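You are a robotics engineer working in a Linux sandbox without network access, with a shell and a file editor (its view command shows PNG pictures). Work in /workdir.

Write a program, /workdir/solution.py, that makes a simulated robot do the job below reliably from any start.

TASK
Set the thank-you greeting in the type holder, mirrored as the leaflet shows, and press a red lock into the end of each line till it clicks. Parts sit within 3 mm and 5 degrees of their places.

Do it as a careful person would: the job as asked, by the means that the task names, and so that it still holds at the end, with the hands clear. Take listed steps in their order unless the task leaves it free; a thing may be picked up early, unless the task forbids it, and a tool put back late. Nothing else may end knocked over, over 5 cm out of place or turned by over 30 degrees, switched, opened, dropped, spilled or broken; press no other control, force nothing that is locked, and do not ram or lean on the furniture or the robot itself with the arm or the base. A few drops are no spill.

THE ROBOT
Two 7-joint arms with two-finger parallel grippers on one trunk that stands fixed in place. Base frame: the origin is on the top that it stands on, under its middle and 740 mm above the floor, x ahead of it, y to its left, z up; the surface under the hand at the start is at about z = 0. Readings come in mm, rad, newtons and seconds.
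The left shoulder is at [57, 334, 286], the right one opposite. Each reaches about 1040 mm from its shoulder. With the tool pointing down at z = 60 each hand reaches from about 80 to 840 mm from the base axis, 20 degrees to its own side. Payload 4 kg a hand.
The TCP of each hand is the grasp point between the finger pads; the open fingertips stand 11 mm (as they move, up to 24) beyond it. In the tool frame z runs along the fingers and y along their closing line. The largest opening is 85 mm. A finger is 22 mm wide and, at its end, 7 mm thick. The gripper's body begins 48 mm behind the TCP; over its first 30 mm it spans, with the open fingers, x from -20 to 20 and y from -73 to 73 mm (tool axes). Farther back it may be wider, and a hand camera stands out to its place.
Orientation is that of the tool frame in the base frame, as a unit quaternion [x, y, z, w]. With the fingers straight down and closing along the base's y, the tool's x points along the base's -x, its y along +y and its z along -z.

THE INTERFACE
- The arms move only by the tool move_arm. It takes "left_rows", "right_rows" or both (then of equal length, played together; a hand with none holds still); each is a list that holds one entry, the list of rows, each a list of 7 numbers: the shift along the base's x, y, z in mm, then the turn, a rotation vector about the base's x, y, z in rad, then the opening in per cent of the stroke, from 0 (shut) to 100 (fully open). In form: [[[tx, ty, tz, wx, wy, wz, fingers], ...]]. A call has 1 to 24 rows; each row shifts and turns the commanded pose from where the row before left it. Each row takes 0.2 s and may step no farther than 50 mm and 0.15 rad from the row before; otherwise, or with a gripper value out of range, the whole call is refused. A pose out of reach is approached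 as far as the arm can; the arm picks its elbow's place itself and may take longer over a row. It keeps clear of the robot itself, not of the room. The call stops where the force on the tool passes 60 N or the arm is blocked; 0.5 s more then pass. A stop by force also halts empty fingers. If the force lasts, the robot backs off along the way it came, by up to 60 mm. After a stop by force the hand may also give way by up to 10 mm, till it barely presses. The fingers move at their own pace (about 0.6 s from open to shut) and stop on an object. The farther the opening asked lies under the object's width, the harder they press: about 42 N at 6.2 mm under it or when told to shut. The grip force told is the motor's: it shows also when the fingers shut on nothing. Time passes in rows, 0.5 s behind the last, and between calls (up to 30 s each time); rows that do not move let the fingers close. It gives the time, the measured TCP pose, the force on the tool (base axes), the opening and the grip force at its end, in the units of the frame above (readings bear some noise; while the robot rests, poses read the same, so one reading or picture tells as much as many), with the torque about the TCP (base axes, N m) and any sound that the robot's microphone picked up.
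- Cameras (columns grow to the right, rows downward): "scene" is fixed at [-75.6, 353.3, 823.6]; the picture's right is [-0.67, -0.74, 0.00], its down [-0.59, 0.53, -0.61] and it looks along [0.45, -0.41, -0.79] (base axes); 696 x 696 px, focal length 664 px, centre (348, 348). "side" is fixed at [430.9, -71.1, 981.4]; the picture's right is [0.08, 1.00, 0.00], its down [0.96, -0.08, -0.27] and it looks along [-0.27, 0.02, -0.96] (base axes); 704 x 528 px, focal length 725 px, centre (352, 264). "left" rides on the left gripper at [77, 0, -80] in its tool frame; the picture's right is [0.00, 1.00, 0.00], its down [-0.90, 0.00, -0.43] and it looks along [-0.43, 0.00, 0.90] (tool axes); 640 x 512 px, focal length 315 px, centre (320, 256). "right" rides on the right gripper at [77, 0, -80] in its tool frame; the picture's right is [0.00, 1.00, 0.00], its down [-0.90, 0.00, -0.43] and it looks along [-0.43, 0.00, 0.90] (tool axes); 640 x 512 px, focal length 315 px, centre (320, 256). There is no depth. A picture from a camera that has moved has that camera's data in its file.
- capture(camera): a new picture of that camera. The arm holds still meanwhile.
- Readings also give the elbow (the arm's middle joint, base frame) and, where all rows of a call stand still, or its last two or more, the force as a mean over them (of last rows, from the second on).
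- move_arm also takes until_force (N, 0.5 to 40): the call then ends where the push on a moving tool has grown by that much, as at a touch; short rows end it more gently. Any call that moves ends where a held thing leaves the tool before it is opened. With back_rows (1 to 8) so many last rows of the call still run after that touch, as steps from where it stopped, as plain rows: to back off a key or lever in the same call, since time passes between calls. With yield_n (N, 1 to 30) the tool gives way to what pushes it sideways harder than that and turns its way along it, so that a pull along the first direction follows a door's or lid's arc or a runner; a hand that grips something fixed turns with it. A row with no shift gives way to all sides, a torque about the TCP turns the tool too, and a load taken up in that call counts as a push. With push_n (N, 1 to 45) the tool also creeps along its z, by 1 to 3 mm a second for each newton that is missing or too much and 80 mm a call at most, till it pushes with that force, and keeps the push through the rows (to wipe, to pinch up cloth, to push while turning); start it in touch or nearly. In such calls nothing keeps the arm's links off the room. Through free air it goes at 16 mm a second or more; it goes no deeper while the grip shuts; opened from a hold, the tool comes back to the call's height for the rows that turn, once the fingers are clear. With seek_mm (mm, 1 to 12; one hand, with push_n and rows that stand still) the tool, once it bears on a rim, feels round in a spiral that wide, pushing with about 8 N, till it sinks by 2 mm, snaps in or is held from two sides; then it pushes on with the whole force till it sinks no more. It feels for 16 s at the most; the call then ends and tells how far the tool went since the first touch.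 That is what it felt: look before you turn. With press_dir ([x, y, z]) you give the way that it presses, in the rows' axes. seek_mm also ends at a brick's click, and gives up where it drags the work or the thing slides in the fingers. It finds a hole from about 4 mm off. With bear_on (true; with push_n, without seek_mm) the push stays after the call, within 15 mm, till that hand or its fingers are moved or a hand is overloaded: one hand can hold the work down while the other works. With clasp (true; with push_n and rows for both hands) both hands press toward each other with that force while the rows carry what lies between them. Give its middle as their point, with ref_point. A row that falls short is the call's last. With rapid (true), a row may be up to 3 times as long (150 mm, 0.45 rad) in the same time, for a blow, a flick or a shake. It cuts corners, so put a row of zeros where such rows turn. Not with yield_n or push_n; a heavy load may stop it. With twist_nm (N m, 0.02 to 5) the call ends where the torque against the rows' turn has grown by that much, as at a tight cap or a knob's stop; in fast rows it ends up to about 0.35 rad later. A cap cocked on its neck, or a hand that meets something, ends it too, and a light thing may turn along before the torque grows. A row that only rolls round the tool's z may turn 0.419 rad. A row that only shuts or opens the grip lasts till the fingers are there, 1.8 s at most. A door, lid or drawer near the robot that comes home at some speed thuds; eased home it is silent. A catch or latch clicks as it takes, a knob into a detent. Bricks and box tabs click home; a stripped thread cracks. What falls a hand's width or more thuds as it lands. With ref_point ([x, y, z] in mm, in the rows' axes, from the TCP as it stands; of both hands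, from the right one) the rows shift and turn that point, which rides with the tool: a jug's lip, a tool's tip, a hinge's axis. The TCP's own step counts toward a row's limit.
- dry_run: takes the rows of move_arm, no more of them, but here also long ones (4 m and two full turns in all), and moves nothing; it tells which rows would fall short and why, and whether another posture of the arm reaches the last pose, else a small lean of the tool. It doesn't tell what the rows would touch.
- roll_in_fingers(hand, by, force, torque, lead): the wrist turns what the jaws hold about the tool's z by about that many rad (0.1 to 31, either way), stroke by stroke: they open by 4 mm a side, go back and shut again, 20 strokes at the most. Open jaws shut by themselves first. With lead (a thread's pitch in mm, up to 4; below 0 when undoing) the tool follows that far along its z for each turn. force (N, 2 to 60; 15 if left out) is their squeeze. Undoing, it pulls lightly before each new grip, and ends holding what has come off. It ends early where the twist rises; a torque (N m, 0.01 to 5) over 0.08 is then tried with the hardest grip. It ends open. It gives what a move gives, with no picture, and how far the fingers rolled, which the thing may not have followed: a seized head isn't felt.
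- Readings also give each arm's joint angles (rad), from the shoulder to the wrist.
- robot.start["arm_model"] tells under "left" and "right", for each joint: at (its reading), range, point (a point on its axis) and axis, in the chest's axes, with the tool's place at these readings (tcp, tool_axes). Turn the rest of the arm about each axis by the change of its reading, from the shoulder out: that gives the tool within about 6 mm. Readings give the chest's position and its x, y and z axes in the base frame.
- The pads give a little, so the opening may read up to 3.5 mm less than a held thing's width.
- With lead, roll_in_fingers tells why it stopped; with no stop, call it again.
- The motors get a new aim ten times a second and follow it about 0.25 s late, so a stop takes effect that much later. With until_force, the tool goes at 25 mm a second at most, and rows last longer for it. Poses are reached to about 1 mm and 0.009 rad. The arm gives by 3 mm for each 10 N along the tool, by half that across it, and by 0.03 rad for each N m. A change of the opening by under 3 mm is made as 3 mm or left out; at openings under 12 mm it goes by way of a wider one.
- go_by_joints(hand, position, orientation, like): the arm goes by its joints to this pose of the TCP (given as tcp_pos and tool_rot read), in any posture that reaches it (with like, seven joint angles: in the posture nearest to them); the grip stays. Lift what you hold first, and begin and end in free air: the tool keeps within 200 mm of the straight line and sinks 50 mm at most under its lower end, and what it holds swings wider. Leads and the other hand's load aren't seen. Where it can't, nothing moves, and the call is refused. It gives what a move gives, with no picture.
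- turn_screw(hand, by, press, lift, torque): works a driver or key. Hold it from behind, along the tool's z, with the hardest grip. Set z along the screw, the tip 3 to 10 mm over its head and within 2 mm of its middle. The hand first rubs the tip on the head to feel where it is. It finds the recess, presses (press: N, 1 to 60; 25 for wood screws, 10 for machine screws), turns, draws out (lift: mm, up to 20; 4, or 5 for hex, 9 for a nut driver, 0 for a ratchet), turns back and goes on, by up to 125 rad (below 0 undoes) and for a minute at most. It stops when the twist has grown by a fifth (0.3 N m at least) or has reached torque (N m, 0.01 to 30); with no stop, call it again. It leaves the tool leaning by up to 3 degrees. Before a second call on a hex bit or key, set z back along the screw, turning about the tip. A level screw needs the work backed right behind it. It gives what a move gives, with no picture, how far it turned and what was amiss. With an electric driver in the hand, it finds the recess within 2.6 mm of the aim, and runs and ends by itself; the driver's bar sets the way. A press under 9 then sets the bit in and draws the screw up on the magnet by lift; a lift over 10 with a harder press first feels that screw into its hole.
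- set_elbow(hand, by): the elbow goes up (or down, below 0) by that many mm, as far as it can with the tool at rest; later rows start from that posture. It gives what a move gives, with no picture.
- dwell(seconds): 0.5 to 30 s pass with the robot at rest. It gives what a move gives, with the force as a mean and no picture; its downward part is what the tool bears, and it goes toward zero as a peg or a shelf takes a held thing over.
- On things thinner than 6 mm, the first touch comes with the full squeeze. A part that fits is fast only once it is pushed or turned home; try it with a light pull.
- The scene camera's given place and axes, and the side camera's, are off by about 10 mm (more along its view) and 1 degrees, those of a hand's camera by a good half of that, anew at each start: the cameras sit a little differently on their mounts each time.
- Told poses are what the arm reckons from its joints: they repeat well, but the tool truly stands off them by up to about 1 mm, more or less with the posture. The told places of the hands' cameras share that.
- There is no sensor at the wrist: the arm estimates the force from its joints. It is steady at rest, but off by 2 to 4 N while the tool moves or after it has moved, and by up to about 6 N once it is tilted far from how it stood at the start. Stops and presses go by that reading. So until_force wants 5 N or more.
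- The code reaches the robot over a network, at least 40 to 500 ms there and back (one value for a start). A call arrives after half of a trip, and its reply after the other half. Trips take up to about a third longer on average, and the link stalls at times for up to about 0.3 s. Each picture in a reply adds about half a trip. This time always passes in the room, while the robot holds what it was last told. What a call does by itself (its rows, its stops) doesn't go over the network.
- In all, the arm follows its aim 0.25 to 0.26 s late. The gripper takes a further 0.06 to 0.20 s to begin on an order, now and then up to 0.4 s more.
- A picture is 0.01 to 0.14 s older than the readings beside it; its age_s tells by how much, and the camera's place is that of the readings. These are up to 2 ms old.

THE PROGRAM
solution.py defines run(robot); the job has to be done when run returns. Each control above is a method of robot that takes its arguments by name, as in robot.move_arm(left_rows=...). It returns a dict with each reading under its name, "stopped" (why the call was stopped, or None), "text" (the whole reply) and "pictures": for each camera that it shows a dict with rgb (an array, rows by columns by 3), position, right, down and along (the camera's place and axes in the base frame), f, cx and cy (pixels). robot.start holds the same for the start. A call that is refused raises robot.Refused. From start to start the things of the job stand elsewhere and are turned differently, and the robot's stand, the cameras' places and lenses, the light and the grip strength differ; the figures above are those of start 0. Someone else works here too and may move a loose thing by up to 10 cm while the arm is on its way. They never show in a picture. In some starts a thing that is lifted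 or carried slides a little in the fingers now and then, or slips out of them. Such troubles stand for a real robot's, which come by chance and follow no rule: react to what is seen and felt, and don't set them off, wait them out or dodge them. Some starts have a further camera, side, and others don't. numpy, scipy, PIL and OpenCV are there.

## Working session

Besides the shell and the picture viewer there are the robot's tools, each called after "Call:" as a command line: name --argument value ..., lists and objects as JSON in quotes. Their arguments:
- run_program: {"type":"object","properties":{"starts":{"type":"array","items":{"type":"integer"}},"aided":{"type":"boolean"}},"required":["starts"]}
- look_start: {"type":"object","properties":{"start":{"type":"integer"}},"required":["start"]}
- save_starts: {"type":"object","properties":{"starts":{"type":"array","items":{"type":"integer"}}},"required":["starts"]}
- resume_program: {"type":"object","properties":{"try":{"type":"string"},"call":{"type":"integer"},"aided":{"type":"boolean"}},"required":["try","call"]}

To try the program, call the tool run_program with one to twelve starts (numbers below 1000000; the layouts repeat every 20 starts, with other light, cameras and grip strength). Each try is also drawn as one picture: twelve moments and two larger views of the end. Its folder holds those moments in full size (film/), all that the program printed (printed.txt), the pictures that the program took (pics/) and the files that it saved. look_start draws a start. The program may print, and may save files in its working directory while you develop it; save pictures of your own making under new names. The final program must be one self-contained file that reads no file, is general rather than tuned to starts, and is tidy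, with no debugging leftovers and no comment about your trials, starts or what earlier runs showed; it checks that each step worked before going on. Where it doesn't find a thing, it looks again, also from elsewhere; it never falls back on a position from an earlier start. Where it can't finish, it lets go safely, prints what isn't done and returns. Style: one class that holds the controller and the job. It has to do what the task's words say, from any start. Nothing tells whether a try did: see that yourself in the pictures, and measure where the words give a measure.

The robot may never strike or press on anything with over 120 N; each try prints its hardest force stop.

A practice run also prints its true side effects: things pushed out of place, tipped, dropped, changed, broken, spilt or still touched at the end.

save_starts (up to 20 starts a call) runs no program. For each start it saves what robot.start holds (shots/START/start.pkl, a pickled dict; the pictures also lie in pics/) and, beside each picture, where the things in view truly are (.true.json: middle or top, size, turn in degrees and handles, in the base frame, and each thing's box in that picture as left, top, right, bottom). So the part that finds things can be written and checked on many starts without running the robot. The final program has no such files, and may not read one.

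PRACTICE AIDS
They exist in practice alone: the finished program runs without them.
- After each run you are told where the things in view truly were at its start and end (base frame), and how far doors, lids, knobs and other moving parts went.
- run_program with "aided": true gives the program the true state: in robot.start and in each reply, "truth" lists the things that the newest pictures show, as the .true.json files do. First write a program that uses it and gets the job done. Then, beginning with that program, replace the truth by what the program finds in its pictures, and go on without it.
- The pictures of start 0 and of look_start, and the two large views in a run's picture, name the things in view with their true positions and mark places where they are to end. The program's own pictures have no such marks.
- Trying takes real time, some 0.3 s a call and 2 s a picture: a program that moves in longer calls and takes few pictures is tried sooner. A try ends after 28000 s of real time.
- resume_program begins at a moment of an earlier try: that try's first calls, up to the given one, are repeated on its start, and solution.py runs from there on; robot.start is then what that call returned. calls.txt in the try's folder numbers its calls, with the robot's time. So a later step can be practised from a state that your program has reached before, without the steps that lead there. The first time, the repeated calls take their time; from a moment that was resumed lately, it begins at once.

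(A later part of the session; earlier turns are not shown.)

```bash
cd /workdir && ls && ls dev runs && wc -l dev/p1.py dev/p2.py dev/tail.py && cat dev/build.sh && cat dev/p1.py
```

```text
dev
pics
runs
shots
solution.py
start0
tl.py
dev:
base.py
blk.py
build.sh
d0.npy
fing.py
fit.py
geo.py
glyphviews.pkl
hold.py
lg.py
mont.py
notes.py
p1.py
p1_008.bak
p2.py
p2_008.bak
post.py
replay.py
sift.py
t1.py
t10.py
t11.py
t2.py
t3.py
t4.py
t5.py
t6.py
t7.py
t8.py
t9.py
tail.py
vw.py

runs:
002_start0
003_start0
004_start0
005_start0
006_start0
007_start0
008_start0
009_start1
009_start2
009_start3
009_start4
  657 dev/p1.py
  871 dev/p2.py
   76 dev/tail.py
 1604 total
#!/bin/bash
cd /workdir
if [ "$1" = final ]; then cat dev/p1.py dev/p2.py > solution.py; else cat dev/p1.py dev/p2.py dev/tail.py > solution.py; fi
python3 -c "import solution" && wc -l solution.py; rm -rf __pycache__
"""Sets the mirrored thank-you greeting in the type holder and locks its three lines.

Everything is found with the two hand cameras, by fitting the edges of small models of the
holder, the boards and the parts. The holder also serves to calibrate both cameras.
Lengths are in mm, angles in degrees, and a pose is a 4 x 4 matrix.
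"""
import functools
import itertools
from types import SimpleNamespace as Record

import cv2
import numpy as np
from scipy.optimize import least_squares
from scipy.spatial.transform import Rotation

# The job. In the holder's frame the white arrows lie at +x and the first line at +y.
LINES = (("T", "H", "A", "N", "K"), ("heart", "Y", "O", "U", "heart"), ("border",))
WIDTH = {"T": 24, "H": 26, "A": 28, "N": 26, "K": 25, "Y": 27, "O": 28, "U": 26,
         "heart": 24, "border": 129, "lock": 14}
BLOCKS = tuple(kind for kind in WIDTH if kind != "lock")
SAME_BOTH_WAYS = ("H", "N", "O", "lock")
DEPTH, BODY, RELIEF, LOCK_HEIGHT = 26.0, 20.6, 2.3, 20.0
LINE_Y = (41.0, 0.0, -41.0)
HOLDER_X, HOLDER_Y, RAIL, FLOOR = 82.3, 63.0, 13.0, 6.0
CHANNEL_X, CHANNEL_Y = 72.4, 14.3
ARROW_X, LOCK_X = 78.4, -64.7
BOARD_X, BOARD_Y, BOARD_RIM, BOARD_FLOOR, BOARD_TOP = 105.0, 85.0, 4.0, 6.0, 9.0
AREA = (40, 480, -500, 500)

X, Y, Z = np.eye(3)
SHARP, CREASE, OUTLINE, PAINT = range(4)
NO_TINT, LESS_WOOD, LESS_RED = (0, 0, 0), (-1, 0, 1), (-1, 1, 0)
LIGHTER, DARKER = (1, 1, 0), (-1, -1, -1)


# ---------------------------------------------------------------- poses

def frame(rotation=np.eye(3), origin=(0, 0, 0)):
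    pose = np.eye(4)
    pose[:3, :3], pose[:3, 3] = rotation, origin
    return pose


def turn(axis, angle):
    return frame(Rotation.from_rotvec(np.multiply(axis, angle), degrees=True).as_matrix())


def shift(x=0.0, y=0.0, z=0.0):
    return frame(origin=(x, y, z))


def level(x, y, z, yaw):
    return shift(x, y, z) @ turn(Z, yaw)


def twist(six):
    return frame(Rotation.from_rotvec(six[3:], degrees=True).as_matrix(), six[:3])


def apply(pose, points):
    return np.asarray(points) @ pose[:3, :3].T + pose[:3, 3]


def inverse(pose):
    return frame(pose[:3, :3].T, -pose[:3, :3].T @ pose[:3, 3])


def unit(vectors):
    vectors = np.asarray(vectors, float)
    return vectors / np.maximum(np.linalg.norm(vectors, axis=-1, keepdims=True), 1e-9)


def bearing(vector):
    return np.degrees(np.arctan2(vector[1], vector[0]))


def wrap(angle):
    return (angle + 180) % 360 - 180


def rotation_between(start, end):
    return Rotation.from_matrix(end[:3, :3] @ start[:3, :3].T).as_rotvec(degrees=True)


def distance(first, second):
    return np.linalg.norm(first[:3, 3] - second[:3, 3])


def tilt(pose):
    return np.degrees(np.arccos(np.clip(pose[2, 2], -1, 1)))


# ---------------------------------------------------------------- models

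def oval(x, y, half_x, half_y, start=0, end=360, steps=24):
    angles = np.radians(np.linspace(start, end, steps + 1))[:steps if end - start == 360 else None]
    return list(zip(x + half_x * np.cos(angles), y + half_y * np.sin(angles)))


def mirrored(half):
    return list(half) + [(-x, y) for x, y in reversed(half) if x]


def glyph(kind):
    """The raised face of a block as seen from above: its outlines and its holes."""
    if kind == "heart":
        t = np.linspace(0, 2 * np.pi, 40, endpoint=False)
        height = 13 * np.cos(t) - 5 * np.cos(2 * t) - 2 * np.cos(3 * t) - np.cos(4 * t)
        return [list(zip(9.5 * np.sin(t) ** 3, 0.59 * height + 1.6))], []
    if kind == "border":
        x = np.linspace(-61.5, 61.5, 81)
        wave = np.c_[x, 4.5 * np.cos(2 * np.pi * x / 24.4)]
        side = unit(np.gradient(wave, axis=0))[:, ::-1] * (-1.05, 1.05)
        dots = [oval(12.2 * k, 4.5 if k % 2 else -4.5, 2.6, 2.6, steps=8) for k in range(-4, 5)]
        return [np.vstack([wave + side, (wave - side)[::-1]])] + dots, []
    outline = {
        "T": mirrored([(9, 10), (9, 6.3), (1.9, 6.3), (1.9, -10)]),
        "H": mirrored([(6.9, 1.9), (6.9, 10), (10.6, 10), (10.6, -10), (6.9, -10), (6.9, -1.9)]),
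        "A": mirrored([(2, 10), (11.5, -10), (7.5, -10), (5.6, -6)]),
        "N": [(-10.1, 10), (-6.4, 10), (-6.4, -4.3), (6.6, 10), (10.1, 10),
              (10.1, -10), (6.4, -10), (6.4, 4.3), (-6.6, -10), (-10.1, -10)],
        "K": [(-10.1, 10), (-4.4, 10), (6.4, 1), (6.4, 10), (10.1, 10), (10.1, -10), (6.4, -10),
              (6.4, -3.8), (2.4, -0.9), (-5.5, -10), (-10.2, -10), (-0.4, 1.6)],
        "Y": mirrored([(0, 2.2), (6.6, 10), (11.1, 10), (1.9, -1.2), (1.9, -10)]),
        "O": oval(0, 0, 11.3, 10),
        "U": [(10.3, 10)] + oval(0, -1.5, 10.3, 8.5, 0, -180, 12) + [(-10.3, 10), (-6.6, 10)]
             + oval(0, -1.5, 6.6, 4.8, -180, 0, 10) + [(6.6, 10)],
    }[kind]
    holes = {"A": [[(0, 5.7), (3.8, -2.3), (-3.8, -2.3)]], "O": [oval(0, 0, 7.6, 6.3)]}
    return [outline], holes.get(kind, [])


def sides(polygon):
    """Start, end and outward normal of each side."""
    starts = np.array(polygon, float)
    ends = np.roll(starts, -1, axis=0)
    sense = np.sign(np.sum(starts[:, 0] * ends[:, 1] - starts[:, 1] * ends[:, 0]))
    return list(zip(starts, ends, sense * unit(ends - starts)[:, ::-1] * (1, -1)))


def edge(start, end, first, second, mode, tint, step, out=None):
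    """Samples of an edge between two faces; the colour changes by `tint` toward `out`."""
    start, end = np.array(start, float), np.array(end, float)
    count = max(1, round(np.linalg.norm(end - start) / step))
    out = np.add(first, second) if out is None else out
    return [np.r_[start + (end - start) * (i + 0.5) / count, unit(end - start),
                  first, second, out, tint, mode] for i in range(count)]


def prism_edges(profile, half_y, tint, step):
    """Edges of a convex x-z profile drawn out along y."""
    faces = [(np.insert(a, 1, 0), np.insert(b, 1, 0), np.insert(n, 1, 0))
             for a, b, n in sides(profile)]
    rows = []
    for i, (start, end, normal) in enumerate(faces):
        before = faces[i - 1][2]
        mode = OUTLINE if normal @ before > 0.8 else SHARP
        rows += edge(start - half_y * Y, start + half_y * Y, normal, before, mode, tint, step)
        for way in (Y, -Y):
            rows += edge(start + half_y * way, end + half_y * way, normal, way, SHARP, tint, step)
    return rows


def ring_edges(polygon, z, mode, tint, step, hole=False):
    rows = []
    for start, end, normal in sides(polygon):
        wall = np.r_[-normal if hole else normal, 0]
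        rows += edge(np.r_[start, z], np.r_[end, z], Z if mode == PAINT else wall, Z,
                     mode, tint, step, wall)
    return rows


def rectangle(half_x, half_y, x=0.0, y=0.0):
    return [(x + half_x, y + half_y), (x - half_x, y + half_y),
            (x - half_x, y - half_y), (x + half_x, y - half_y)]


def box(x0, x1, y0, y1, z0, z1):
    """A solid, as its middle and its half sizes."""
    low, high = np.array([x0, y0, z0], float), np.array([x1, y1, z1], float)
    return (low + high) / 2, abs(high - low) / 2


def make_shape(rows, solids, **more):
    rows = np.array(rows)
    points, along, first, second, out, tint = (rows[:, i:i + 3] for i in range(0, 18, 3))
    return Record(points=points, along=along, first=first, second=second, out=out, tint=tint,
                  mode=rows[:, 18], solids=solids, **more)


def part_shape(kind):
    """A block or a lock, with its origin in the middle of its body."""
    half = np.array([WIDTH[kind], DEPTH, LOCK_HEIGHT if kind == "lock" else BODY]) / 2
    x, y, z = half
    if kind == "lock":
        profile = mirrored([(x, z), (x, 6 - z), (x - 2, -z)])
        rows, ink = prism_edges(np.multiply(profile, 0.99), y - 0.12, LESS_RED, 1.5), None
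        solids = [box(-x, x, -y, y, -z, z)]
    else:
        profile = rectangle(x, z)
        rows = prism_edges(profile, y, LESS_WOOD, 3.0 if kind == "border" else 2.0)
        ink = np.zeros((int(DEPTH) * 4, WIDTH[kind] * 4), np.uint8)
        for hole, polygons in enumerate(glyph(kind)):
            for polygon in polygons:
                rows += ring_edges(polygon, z, CREASE, LIGHTER, 2.0, hole)
                rows += ring_edges(polygon, z + RELIEF, OUTLINE, LIGHTER, 2.0, hole)
                pixels = np.round(((np.array(polygon) + (x, y)) * 4 - 0.5) * 16).astype(np.int32)
                cv2.fillPoly(ink, [pixels], 0 if hole else 255, shift=4)
        ink = cv2.GaussianBlur(ink.astype(np.float32) / 255, (0, 0), 2.5)
        solids = [box(-x, x, -y, y, -z, z), box(2.5 - x, x - 2.5, 3 - y, y - 3, z, z + RELIEF)]
    corners = np.array([(a, side, b) for a, b in profile for side in (-y, y)])
    return make_shape(rows, solids, half=half, corners=corners, ink=ink)


def holder_shape():
    rows = ring_edges(rectangle(HOLDER_X, HOLDER_Y), RAIL, SHARP, NO_TINT, 4.0)
    for y in LINE_Y:
        rows += ring_edges(rectangle(CHANNEL_X, CHANNEL_Y, 0, y), RAIL, SHARP, NO_TINT, 4.0, True)
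        rows += ring_edges([(74.2, y), (80.5, y + 5.3), (80.5, y - 5.3)], RAIL, PAINT, DARKER, 2.0)
        rows += edge((-58.9, y - 10, FLOOR), (-58.9, y + 10, FLOOR), Z, Z, PAINT, LESS_RED, 4.0, X)
    walls = [-HOLDER_Y] + [y + s * CHANNEL_Y for y in LINE_Y[::-1] for s in (-1, 1)] + [HOLDER_Y]
    solids = [box(-HOLDER_X, HOLDER_X, a, b, 0, RAIL) for a, b in zip(walls[::2], walls[1::2])]
    solids += [box(s * CHANNEL_X, s * HOLDER_X, -HOLDER_Y, HOLDER_Y, 0, RAIL) for s in (-1, 1)]
    return make_shape(rows, solids + [box(-HOLDER_X, HOLDER_X, -HOLDER_Y, HOLDER_Y, 0, FLOOR)])


def board_shape():
    x, y = BOARD_X - BOARD_RIM, BOARD_Y - BOARD_RIM
    rows = ring_edges(rectangle(BOARD_X, BOARD_Y), BOARD_TOP, OUTLINE, LESS_WOOD, 6.0)
    rows += ring_edges(rectangle(x, y), BOARD_TOP, OUTLINE, LESS_WOOD, 6.0, True)
    rows += ring_edges(rectangle(x, y), BOARD_FLOOR, CREASE, LESS_WOOD, 6.0, True)
    solids = [box(s * x, s * BOARD_X, -BOARD_Y, BOARD_Y, 0, BOARD_TOP) for s in (-1, 1)]
    solids += [box(-BOARD_X, BOARD_X, s * y, s * BOARD_Y, 0, BOARD_TOP) for s in (-1, 1)]
    return make_shape(rows, solids + [box(-x, x, -y, y, 0, BOARD_FLOOR)])


SHAPES = {kind: part_shape(kind) for kind in WIDTH}
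SHAPES.update(holder=holder_shape(), board=board_shape())


def fingertip(opening):
    """How far the fingertips stand beyond the TCP."""
    return np.sqrt(57.15 ** 2 - (opening / 2 - 6.0) ** 2) - 33.1


def gripper_boxes(opening, margin=0.0):
    """Pads, finger backs, links and palm in the tool frame."""
    inner, tip = opening / 2, fingertip(opening)
    boxes = [box(-21, 21, -45, 45, -78, -48), box(-38, 38, -38, 38, -150, -78)]
    for s in (-1, 1):
        boxes += [box(-11, 11, s * inner, s * (inner + 6.8), tip - 38, tip),
                  box(-7.5, 7.5, s * (inner + 6.8), s * (inner + 12.8), tip - 38, tip - 4),
                  box(-19.5, 19.5, s * (inner - 3), s * (inner + 36), -78, tip - 38)]
    return [(middle, half + margin) for middle, half in boxes]


def placed(pose, boxes):
    return [(pose @ shift(*middle), half) for middle, half in boxes]


def solids_of(things):
    return [solid for thing in things for solid in placed(thing.pose, SHAPES[thing.kind].solids)]


def box_corners(pose, half):
    return apply(pose, np.array(list(itertools.product((-1, 1), repeat=3))) * half)


def in_solid_frames(points, solids):
    poses = np.array([pose for pose, _ in solids])
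    local = (points[None] - poses[:, None, :3, 3]) @ poses[:, :3, :3]
    return local, np.array([half for _, half in solids])[:, None]


def hidden(points, eye, solids):
    """Which points have a solid between them and the eye."""
    if not solids or not len(points):
        return np.zeros(len(points), bool)
    local, half = in_solid_frames(np.vstack([points, eye]), solids)
    ray = local[:, -1:] - local[:, :-1]
    ray[abs(ray) < 1e-9] = 1e-9
    low, high = (0.1 - half - local[:, :-1]) / ray, (half - 0.1 - local[:, :-1]) / ray
    enter, leave = np.minimum(low, high).max(2), np.maximum(low, high).min(2)
    return ((leave > np.maximum(enter, 0)) & (enter < 1)).any(0)


def clearance(points, solids):
    """The least distance from the points to the solids; below zero inside one."""
    local, half = in_solid_frames(points, solids)
    beyond = abs(local) - half
    return (np.linalg.norm(np.maximum(beyond, 0), axis=2) + np.minimum(beyond.max(2), 0)).min()


# ---------------------------------------------------------------- pictures

def make_view(picture, mount, tool, opening):
    """A picture with its camera's pose and with colour maps that are free of its cast."""
    axes = np.stack([picture["right"], picture["down"], picture["along"]], axis=1)
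    told = frame(Rotation.from_matrix(axes).as_matrix(), picture["position"])
    image = cv2.GaussianBlur(np.asarray(picture["rgb"], np.float32), (0, 0), 0.7)
    red, green, blue = np.moveaxis(np.log(image + 10), 2, 0)
    grey = (green >= np.percentile(green, 55)) & (red - blue <= np.percentile(red - blue, 80))
    rosy, yellow = (hue - np.median(hue[grey] if grey.any() else hue)
                    for hue in (red - green, green - blue))
    ruddy = ((rosy > 0.16) & (abs(yellow) < 0.45 * rosy)).astype(np.uint8)
    return Record(told=told, camera=told @ mount, focal=picture["f"], tool=tool, image=image,
                  centre=np.array([picture["cx"], picture["cy"]]) - 0.5,
                  size=np.array(image.shape[1::-1]), light=blue, warmth=rosy + yellow,
                  red=cv2.erode(ruddy, cv2.getStructuringElement(cv2.MORPH_CROSS, (3, 3))) > 0,
                  wood=(rosy + yellow > 0.27) & (yellow > 0.45 * rosy) & (yellow - rosy < 0.55),
                  gripper=placed(tool, gripper_boxes(opening, 0.8)))


def project(view, points, camera=None):
    local = apply(inverse(view.camera if camera is None else camera), points)
    return view.focal * local[..., :2] / np.maximum(local[..., 2:], 1.0) + view.centre


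def slide_to_height(view, point, z):
    """The point at height z that looks the same from the camera."""
    eye = view.camera[:3, 3]
    return eye + (point - eye) * (z - eye[2]) / (point[2] - eye[2])


def pick_up_colours(image, pixels):
    pixels = np.clip(pixels, -50, 5000).astype(np.float32)
    return cv2.remap(image.astype(np.float32, copy=False), pixels[..., 0], pixels[..., 1],
                     cv2.INTER_LINEAR)


def in_picture(view, pixels, margin):
< truncated lines 394-435 >
...np.select([shape.mode == CREASE, shape.mode == OUTLINE],
                      [first & second, (first != second) & (second | (shape.second[:, 2] < 1))],
                      first | second)
    points = apply(pose, shape.points)
    pixels = project(view, points)
    index = np.flatnonzero(shown & in_picture(view, pixels, 6))
    own = placed(pose, shape.solids) if len(shape.solids) > 2 else []
    index = index[~hidden(points[index], eye, solids + view.gripper + own)]
    pixels = pixels[index]

    def way(vectors):
        return project(view, apply(pose, (shape.points + 0.1 * vectors)[index])) - pixels

    along = unit(way(shape.along))
    normal = along[:, ::-1] * (-1, 1)
    normal *= np.where((normal * way(shape.out)).sum(1) < 0, -1, 1)[:, None]
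    tinted = (shape.mode != SHARP) | (first != second)
    tint = (shape.tint * tinted[:, None])[index]
    across = abs(normal @ pixels.T - (normal * pixels).sum(1)[:, None])
    beside = abs(along @ pixels.T - (along * pixels).sum(1)[:, None])
    crowded = ((across > 0.3) & (across < 2.5) & (beside < 5) & (abs(along @ along.T) > 0.95))
    keep = tint.any(1) | ~crowded.any(1)
    return index[keep], pixels[keep], normal[keep], tint[keep]


def match_edges(view, shape, pose, solids, reach):
    """Looks along each edge sample's normal, `reach` pixels each way, for the edge itself."""
    index, pixels, normal, tint = visible_edges(view, shape, pose, solids)
    offset = strength = np.zeros(len(index))
    if len(index):
        steps = np.arange(-reach - 1, reach + 1.01, 0.5)
        line = pixels[:, None] + steps[None, :, None] * normal[:, None]
        side = (normal[:, ::-1] * (-1, 1))[:, None]
        colours = sum(pick_up_colours(view.image, line + k * side) for k in (-2, -1, 0, 1, 2)) / 5
        change = colours[:, 2:] - colours[:, :-2]
        slope = np.linalg.norm(change, axis=2)
        crest = (slope[:, 1:-1] >= slope[:, 2:]) & (slope[:, 1:-1] >= slope[:, :-2])
        crest &= (change[:, 1:-1] * tint[:, None]).sum(2) >= 0
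        merit = crest * np.sqrt(slope[:, 1:-1]) * np.exp(-(steps[2:-2] / reach) ** 2)
        best, rows = merit.argmax(1), np.arange(len(index))
        before, top, after = (slope[rows, best + k] for k in range(3))
        fine = (before - after) / np.minimum(before - 2 * top + after, -1e-6) / 4
        offset, strength = steps[best + 2] + np.clip(fine, -0.5, 0.5), top * (merit.max(1) > 0)
    return Record(view=view, index=index, points=shape.points[index], normal=normal,
                  pixels=pixels + offset[:, None] * normal, offset=offset,
                  weight=np.clip((strength - 1.5) / 6, 0, 1))


def edge_errors(match, pose, camera=None):
    pixels = project(match.view, apply(pose, match.points), camera)
    return ((pixels - match.pixels) * match.normal).sum(1)


def fit(views, kind, pose, solids, slack, reaches=(5, 3, 2, 1.5), axes=np.eye(3)):
    """Moves a model onto the edges in the views.

    `slack` tells how far it may well be from `pose`, along and about `axes`. The result tells
    the share of its edges that were found: `overall`, and as `support` in the worst direction.
    """
    shape, start, moved = SHAPES[kind], pose, np.zeros(6)
    pivot = frame(axes, pose[:3, 3])
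    stiffness = np.diag(1.0 / np.square(slack))
    for reach in reaches:
        matches = [match_edges(view, shape, pose, solids, reach) for view in views]
        weight = np.concatenate([match.weight for match in matches])
        for _ in range(3):
            slopes = []
            for match in matches:
                camera, points = match.view.camera, apply(pose, match.points)
                local = apply(inverse(camera), points)
                depth = -(match.normal * local[:, :2]).sum(1) / local[:, 2]
                pull = np.c_[match.normal, depth] * match.view.focal / local[:, 2:]
                pull = pull @ camera[:3, :3].T
                swing = np.radians(np.cross(points - pose[:3, 3], pull))
                slopes.append(np.c_[pull @ axes, swing @ axes])
            slopes = np.vstack(slopes)
            errors = np.concatenate([edge_errors(match, pose) for match in matches])
            trust = weight / (1 + (errors / (0.3 * reach)) ** 2)
            moved -= np.linalg.solve(slopes.T * trust @ slopes + stiffness,
                                     slopes.T @ (trust * errors) + stiffness @ moved)
            pose = pivot @ twist(moved) @ inverse(pivot) @ start
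    matches = [match_edges(view, shape, pose, solids, 2) for view in views]
    within = np.hypot(0.75, 0.35 * views[0].focal / distance(views[0].camera, pose))
    found = np.concatenate([np.minimum(3 * m.weight, 1) * np.exp(-(m.offset / within) ** 2)
                            for m in matches])
    overall = found.sum() / (len(found) + 5)
    along = abs(np.vstack([shape.along[m.index] for m in matches]))
    shares = [(found[group].sum() + 6 * overall) / (group.sum() + 7)
              for group in (along > 0.7).T[np.argsort(abs(pose[2, :3]))[:2]]]
    return Record(kind=kind, pose=pose, matches=matches, overall=overall, support=min(shares))


# ---------------------------------------------------------------- finding things in a view

def holder_guesses(view):
    """Poses from pairs of white arrows that have red patches or locks a line's length off."""
    plan = plan_of(view, RAIL)
    light = pick_up_colours(view.light, plan.pixels)
    spots = cv2.GaussianBlur(light, (0, 0), 1.6)
    spots = (spots - cv2.morphologyEx(spots, cv2.MORPH_OPEN, np.ones((11, 11)))) * plan.seen
    arrows = plan.points[tuple(peaks(spots, 0.12, 5, 150).T)]
    red = cv2.blur(view.red.astype(np.float32), (5, 5))
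    eye, guesses = view.camera[:3, 3], []
    for first, second in itertools.permutations(arrows, 2):
        span = np.linalg.norm(first - second)
        for i, j in ((0, 1), (1, 2), (0, 2)):
            scale = span / (LINE_Y[i] - LINE_Y[j])
            if not 0.87 < scale < 1.15:
                continue
            pose = (level(*(eye + (first - eye) / scale), bearing(first - second) - 90)
                    @ shift(-ARROW_X, -LINE_Y[i], -RAIL))
            marks = [[(LOCK_X + x, y, z) for x in (-3, 3) for z in (FLOOR, FLOOR + LOCK_HEIGHT)]
                     for y in LINE_Y]
            reds = pick_up_colours(red, project(view, apply(pose, marks))).max(1).sum()
            if reds > 1.3:
                third = slide_to_height(view, apply(pose, (ARROW_X, LINE_Y[3 - i - j], RAIL)), RAIL)
                whole = np.linalg.norm(arrows - third, axis=1).min() < 3
                guesses.append((reds + whole + 0.1 * (j - i) - 3 * abs(scale - 1), pose))
    return [pose for _, pose in sorted(guesses, key=lambda guess: -guess[0])[:8]]


def find_boards(view, solids):
    """Boards show as thin wooden frames."""
    plan = plan_of(view, BOARD_TOP - 1)
    warmth = np.clip(pick_up_colours(view.warmth, plan.pixels), -0.1, 0.4)
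    rims = cv2.morphologyEx(warmth, cv2.MORPH_TOPHAT, np.ones((13, 13))) * plan.seen
    rims = cv2.GaussianBlur(np.minimum(rims / 0.25, 1).astype(np.float32), (0, 0), 1.5)[::2, ::2]
    yaws, scores = np.arange(0, 180, 2), []
    for yaw in yaws:
        corners = apply(turn(Z, yaw), [(*c, 0) for c in rectangle(BOARD_X - 2, BOARD_Y - 2)])
        outline = np.zeros((141, 141), np.float32)
        cv2.polylines(outline, [np.round(corners[:, :2] / 2 + 70).astype(np.int32)], True, 1.0)
        scores.append(cv2.filter2D(rims, -1, outline / outline.sum(),
                                   borderType=cv2.BORDER_CONSTANT))
    scores, boards = np.array(scores), []
    for row, column in peaks(scores.max(0), 0.35, 60, 2):
        x, y, _ = plan.points[2 * row, 2 * column]
        guess = level(x, y, 0, yaws[scores[:, row, column].argmax()])
        board = fit([view], "board", guess, solids, (4, 4, 0.01, 0.01, 0.01, 2))
        if board.support > 0.4:
            boards.append(board)
    return boards


def ink_channel(image, kind):
    """A mix of colours in which the glyph is dark and the wood light."""
    return image @ np.float32((-0.3, 1.0, 0.0) if kind == "heart" else (1.0, 0.0, -0.5))


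def correlation(first, second):
    return float(unit(first - first.mean()) @ unit(second - second.mean()))


def filled(view, mask, kind, pose, solids):
    """The share of a part's visible outline that lies on the mask."""
    points = apply(pose, 0.8 * SHAPES[kind].points)
    pixels = project(view, points)
    seen = in_picture(view, pixels, 1) & ~hidden(points, view.camera[:3, 3], solids + view.gripper)
    return pick_up_colours(mask, pixels[seen][None]).mean() if seen.mean() > 0.2 else 0.0


def likeness(view, kind, pose, solids):
    """How well a block's face, or else a part's colour, agrees with the view, up to 1."""
    if kind == "lock":
        return filled(view, view.red, kind, pose, solids)
    shape, eye = SHAPES[kind], view.camera[:3, 3]
    rows, columns = np.mgrid[4:shape.ink.shape[0] - 3:4, 4:shape.ink.shape[1] - 3:4].reshape(2, -1)
    points = np.c_[columns / 4, rows / 4, np.full(len(rows), BODY + RELIEF / 2)] - shape.half
    points = apply(pose, points)
    pixels = project(view, points)
    seen = in_picture(view, pixels, 1) & ~hidden(points, eye, solids + view.gripper)
    if seen.mean() < 0.35 or unit(eye - pose[:3, 3]) @ pose[:3, 2] < 0.25:
        return 0.7 * filled(view, view.wood, kind, pose, solids) * (tilt(pose) > 60)
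    ink, pixels = shape.ink[rows, columns][seen], pixels[seen][None]
    bare = ink < 0.1
    if not bare.any() or pick_up_colours(view.wood, pixels)[0][bare].mean() < 0.4:
        return 0.0
    if (pick_up_colours(view.red, pixels)[0] @ ink > 0.4 * ink.sum()) != (kind == "heart"):
        return 0.0
    return correlation(ink_channel(pick_up_colours(view.image, pixels)[0], kind), -ink)


def glyph_templates():
    """Each face at every tenth degree on a 37 mm square, with the part of it that counts."""
    x, y = np.meshgrid(np.arange(-18, 19), np.arange(-18, 19))
    templates = {}
    for kind in BLOCKS:
        half = SHAPES[kind].half
        yaws = np.arange(0, 180 if kind in SAME_BOTH_WAYS else 360, 10)
        local = np.array([apply(turn(Z, -yaw), np.c_[x.ravel(), y.ravel(), 0 * x.ravel()])
                          for yaw in yaws])[..., :2]
        outside = (abs(local) - half[:2]).max(2)
        face = 1 - pick_up_colours(SHAPES[kind].ink, (local + half[:2]) * 4 - 0.5)
        face -= 0.6 * np.clip(outside + 0.5, 0, 1)
        mask = ((outside < 1.5) & (abs(local[..., 0]) < 15.5)).astype(np.float32)
        face = unit((face - (face * mask).sum(1, keepdims=True) / mask.sum(1, keepdims=True)) * mask)
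        templates[kind] = Record(yaws=yaws, face=face.astype(np.float32), mask=mask)
    return templates


TEMPLATES = glyph_templates()


def glyph_guesses(view, z):
    """Kinds and poses of the blocks that may show their faces at about the height z."""
    plan = plan_of(view, z)
    image = pick_up_colours(view.image, plan.pixels)
    wood = (pick_up_colours(view.wood | view.red, plan.pixels) > 0.5) & plan.seen
    disc = cv2.getStructuringElement(cv2.MORPH_ELLIPSE, (11, 11))
    whole = cv2.morphologyEx(wood.astype(np.uint8), cv2.MORPH_CLOSE, disc)
    rows, columns = np.nonzero(cv2.distanceTransform(whole, cv2.DIST_L2, 3) > 6)
    guesses = []
    for kind, template in TEMPLATES.items():
        windows = np.lib.stride_tricks.sliding_window_view(
            np.pad(ink_channel(image, kind), 18), (37, 37))
        scores, yaws = np.zeros((2,) + wood.shape, np.float32)
        for i in range(0, len(rows), 4000):
            at = rows[i:i + 4000], columns[i:i + 4000]
            patches = windows[at].reshape(len(at[0]), -1)
            spread = (patches ** 2 @ template.mask.T
                      - (patches @ template.mask.T) ** 2 / template.mask.sum(1))
            match = patches @ template.face.T / np.sqrt(np.maximum(spread, 1e3))
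            scores[at], yaws[at] = match.max(1), template.yaws[match.argmax(1)]
        for row, column in peaks(scores, 0.5, 8, 6):
            middle = plan.points[row, column] - (BODY + RELIEF) / 2 * Z
            pose = level(*middle, yaws[row, column])
            if kind == "border":
                options = [pose @ turn(Z, a) @ shift(12.2 * k) @ turn(Z, 180 * k)
                           for k in range(-4, 5) for a in (-6, -3, 0, 3, 6)]
                guesses.append((kind, max(options, key=lambda p: likeness(view, kind, p, []))))
            else:
                guesses += [(kind, pose @ turn(Z, a)) for a in ((0, 90) if kind == "O" else (0,))]
    return guesses


RESTS = {"upright": np.eye(4), "inverted": turn(X, 180), "on side": turn(Y, 90),
         "on other side": turn(Y, -90), "on end": turn(X, 90), "on other end": turn(X, -90)}


def underside(kind, pose):
    """How far a part at this pose reaches below its origin."""
    shape = SHAPES[kind]
    relief = RELIEF if kind != "lock" and pose[2, 2] < -0.9 else 0
    return relief - (shape.corners @ pose[2, :3]).min()


def upward(pose):
    """The part's own axis that points most nearly up."""
    axis = abs(pose[2, :3]).argmax()
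    return np.eye(3)[axis] * np.sign(pose[2, axis])


def flattened(pose):
    """The pose with the least turn that lays the part flat."""
    up = pose[:3, :3] @ upward(pose)
    righted = turn(unit(np.cross(up, Z)), np.degrees(np.arccos(min(up[2], 1)))) @ pose
    return frame(righted[:3, :3], pose[:3, 3])


def outline_guesses(view, mask, kind, point, floor):
    """For each way to rest, the pose near the point whose silhouette suits the mask best."""
    corners = SHAPES[kind].corners
    size = view.focal / np.linalg.norm(point - view.camera[:3, 3])
    radius = int(1.4 * size * np.linalg.norm(SHAPES[kind].half)) + 4
    play = int(12 * size) + 2
    middle = np.round(project(view, point))
    patch = cv2.getRectSubPix(mask.astype(np.float32), (2 * (radius + play) + 1,) * 2, tuple(middle))
    guesses = []
    for rest in RESTS.values():
        origin = slide_to_height(view, point, floor + underside(kind, rest))
        options = []
        for yaw in range(0, 180, 3 if kind == "border" else 10):
            pose = level(*origin, yaw) @ rest
            hull = cv2.convexHull(np.float32(project(view, apply(pose, corners)) - middle + radius))
            inside = np.zeros((2 * radius + 1,) * 2, np.float32)
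            cv2.fillConvexPoly(inside, np.round(hull * 8).astype(np.int32), 1.0, shift=3)
            ring = cv2.dilate(inside, np.ones((7, 7), np.uint8)) - inside
            scores = cv2.matchTemplate(patch, inside / inside.sum() - ring / ring.sum(), cv2.TM_CCORR)
            _, score, _, at = cv2.minMaxLoc(scores)
            options.append((score, yaw, at))
        score, yaw, at = max(options)
        sight = np.r_[(middle + at - play - view.centre) / view.focal, 1]
        origin = slide_to_height(view, apply(view.camera, sight), origin[2])
        guesses += [(score, level(*origin, yaw + a) @ rest) for a in (0, 180)]
    return guesses
```

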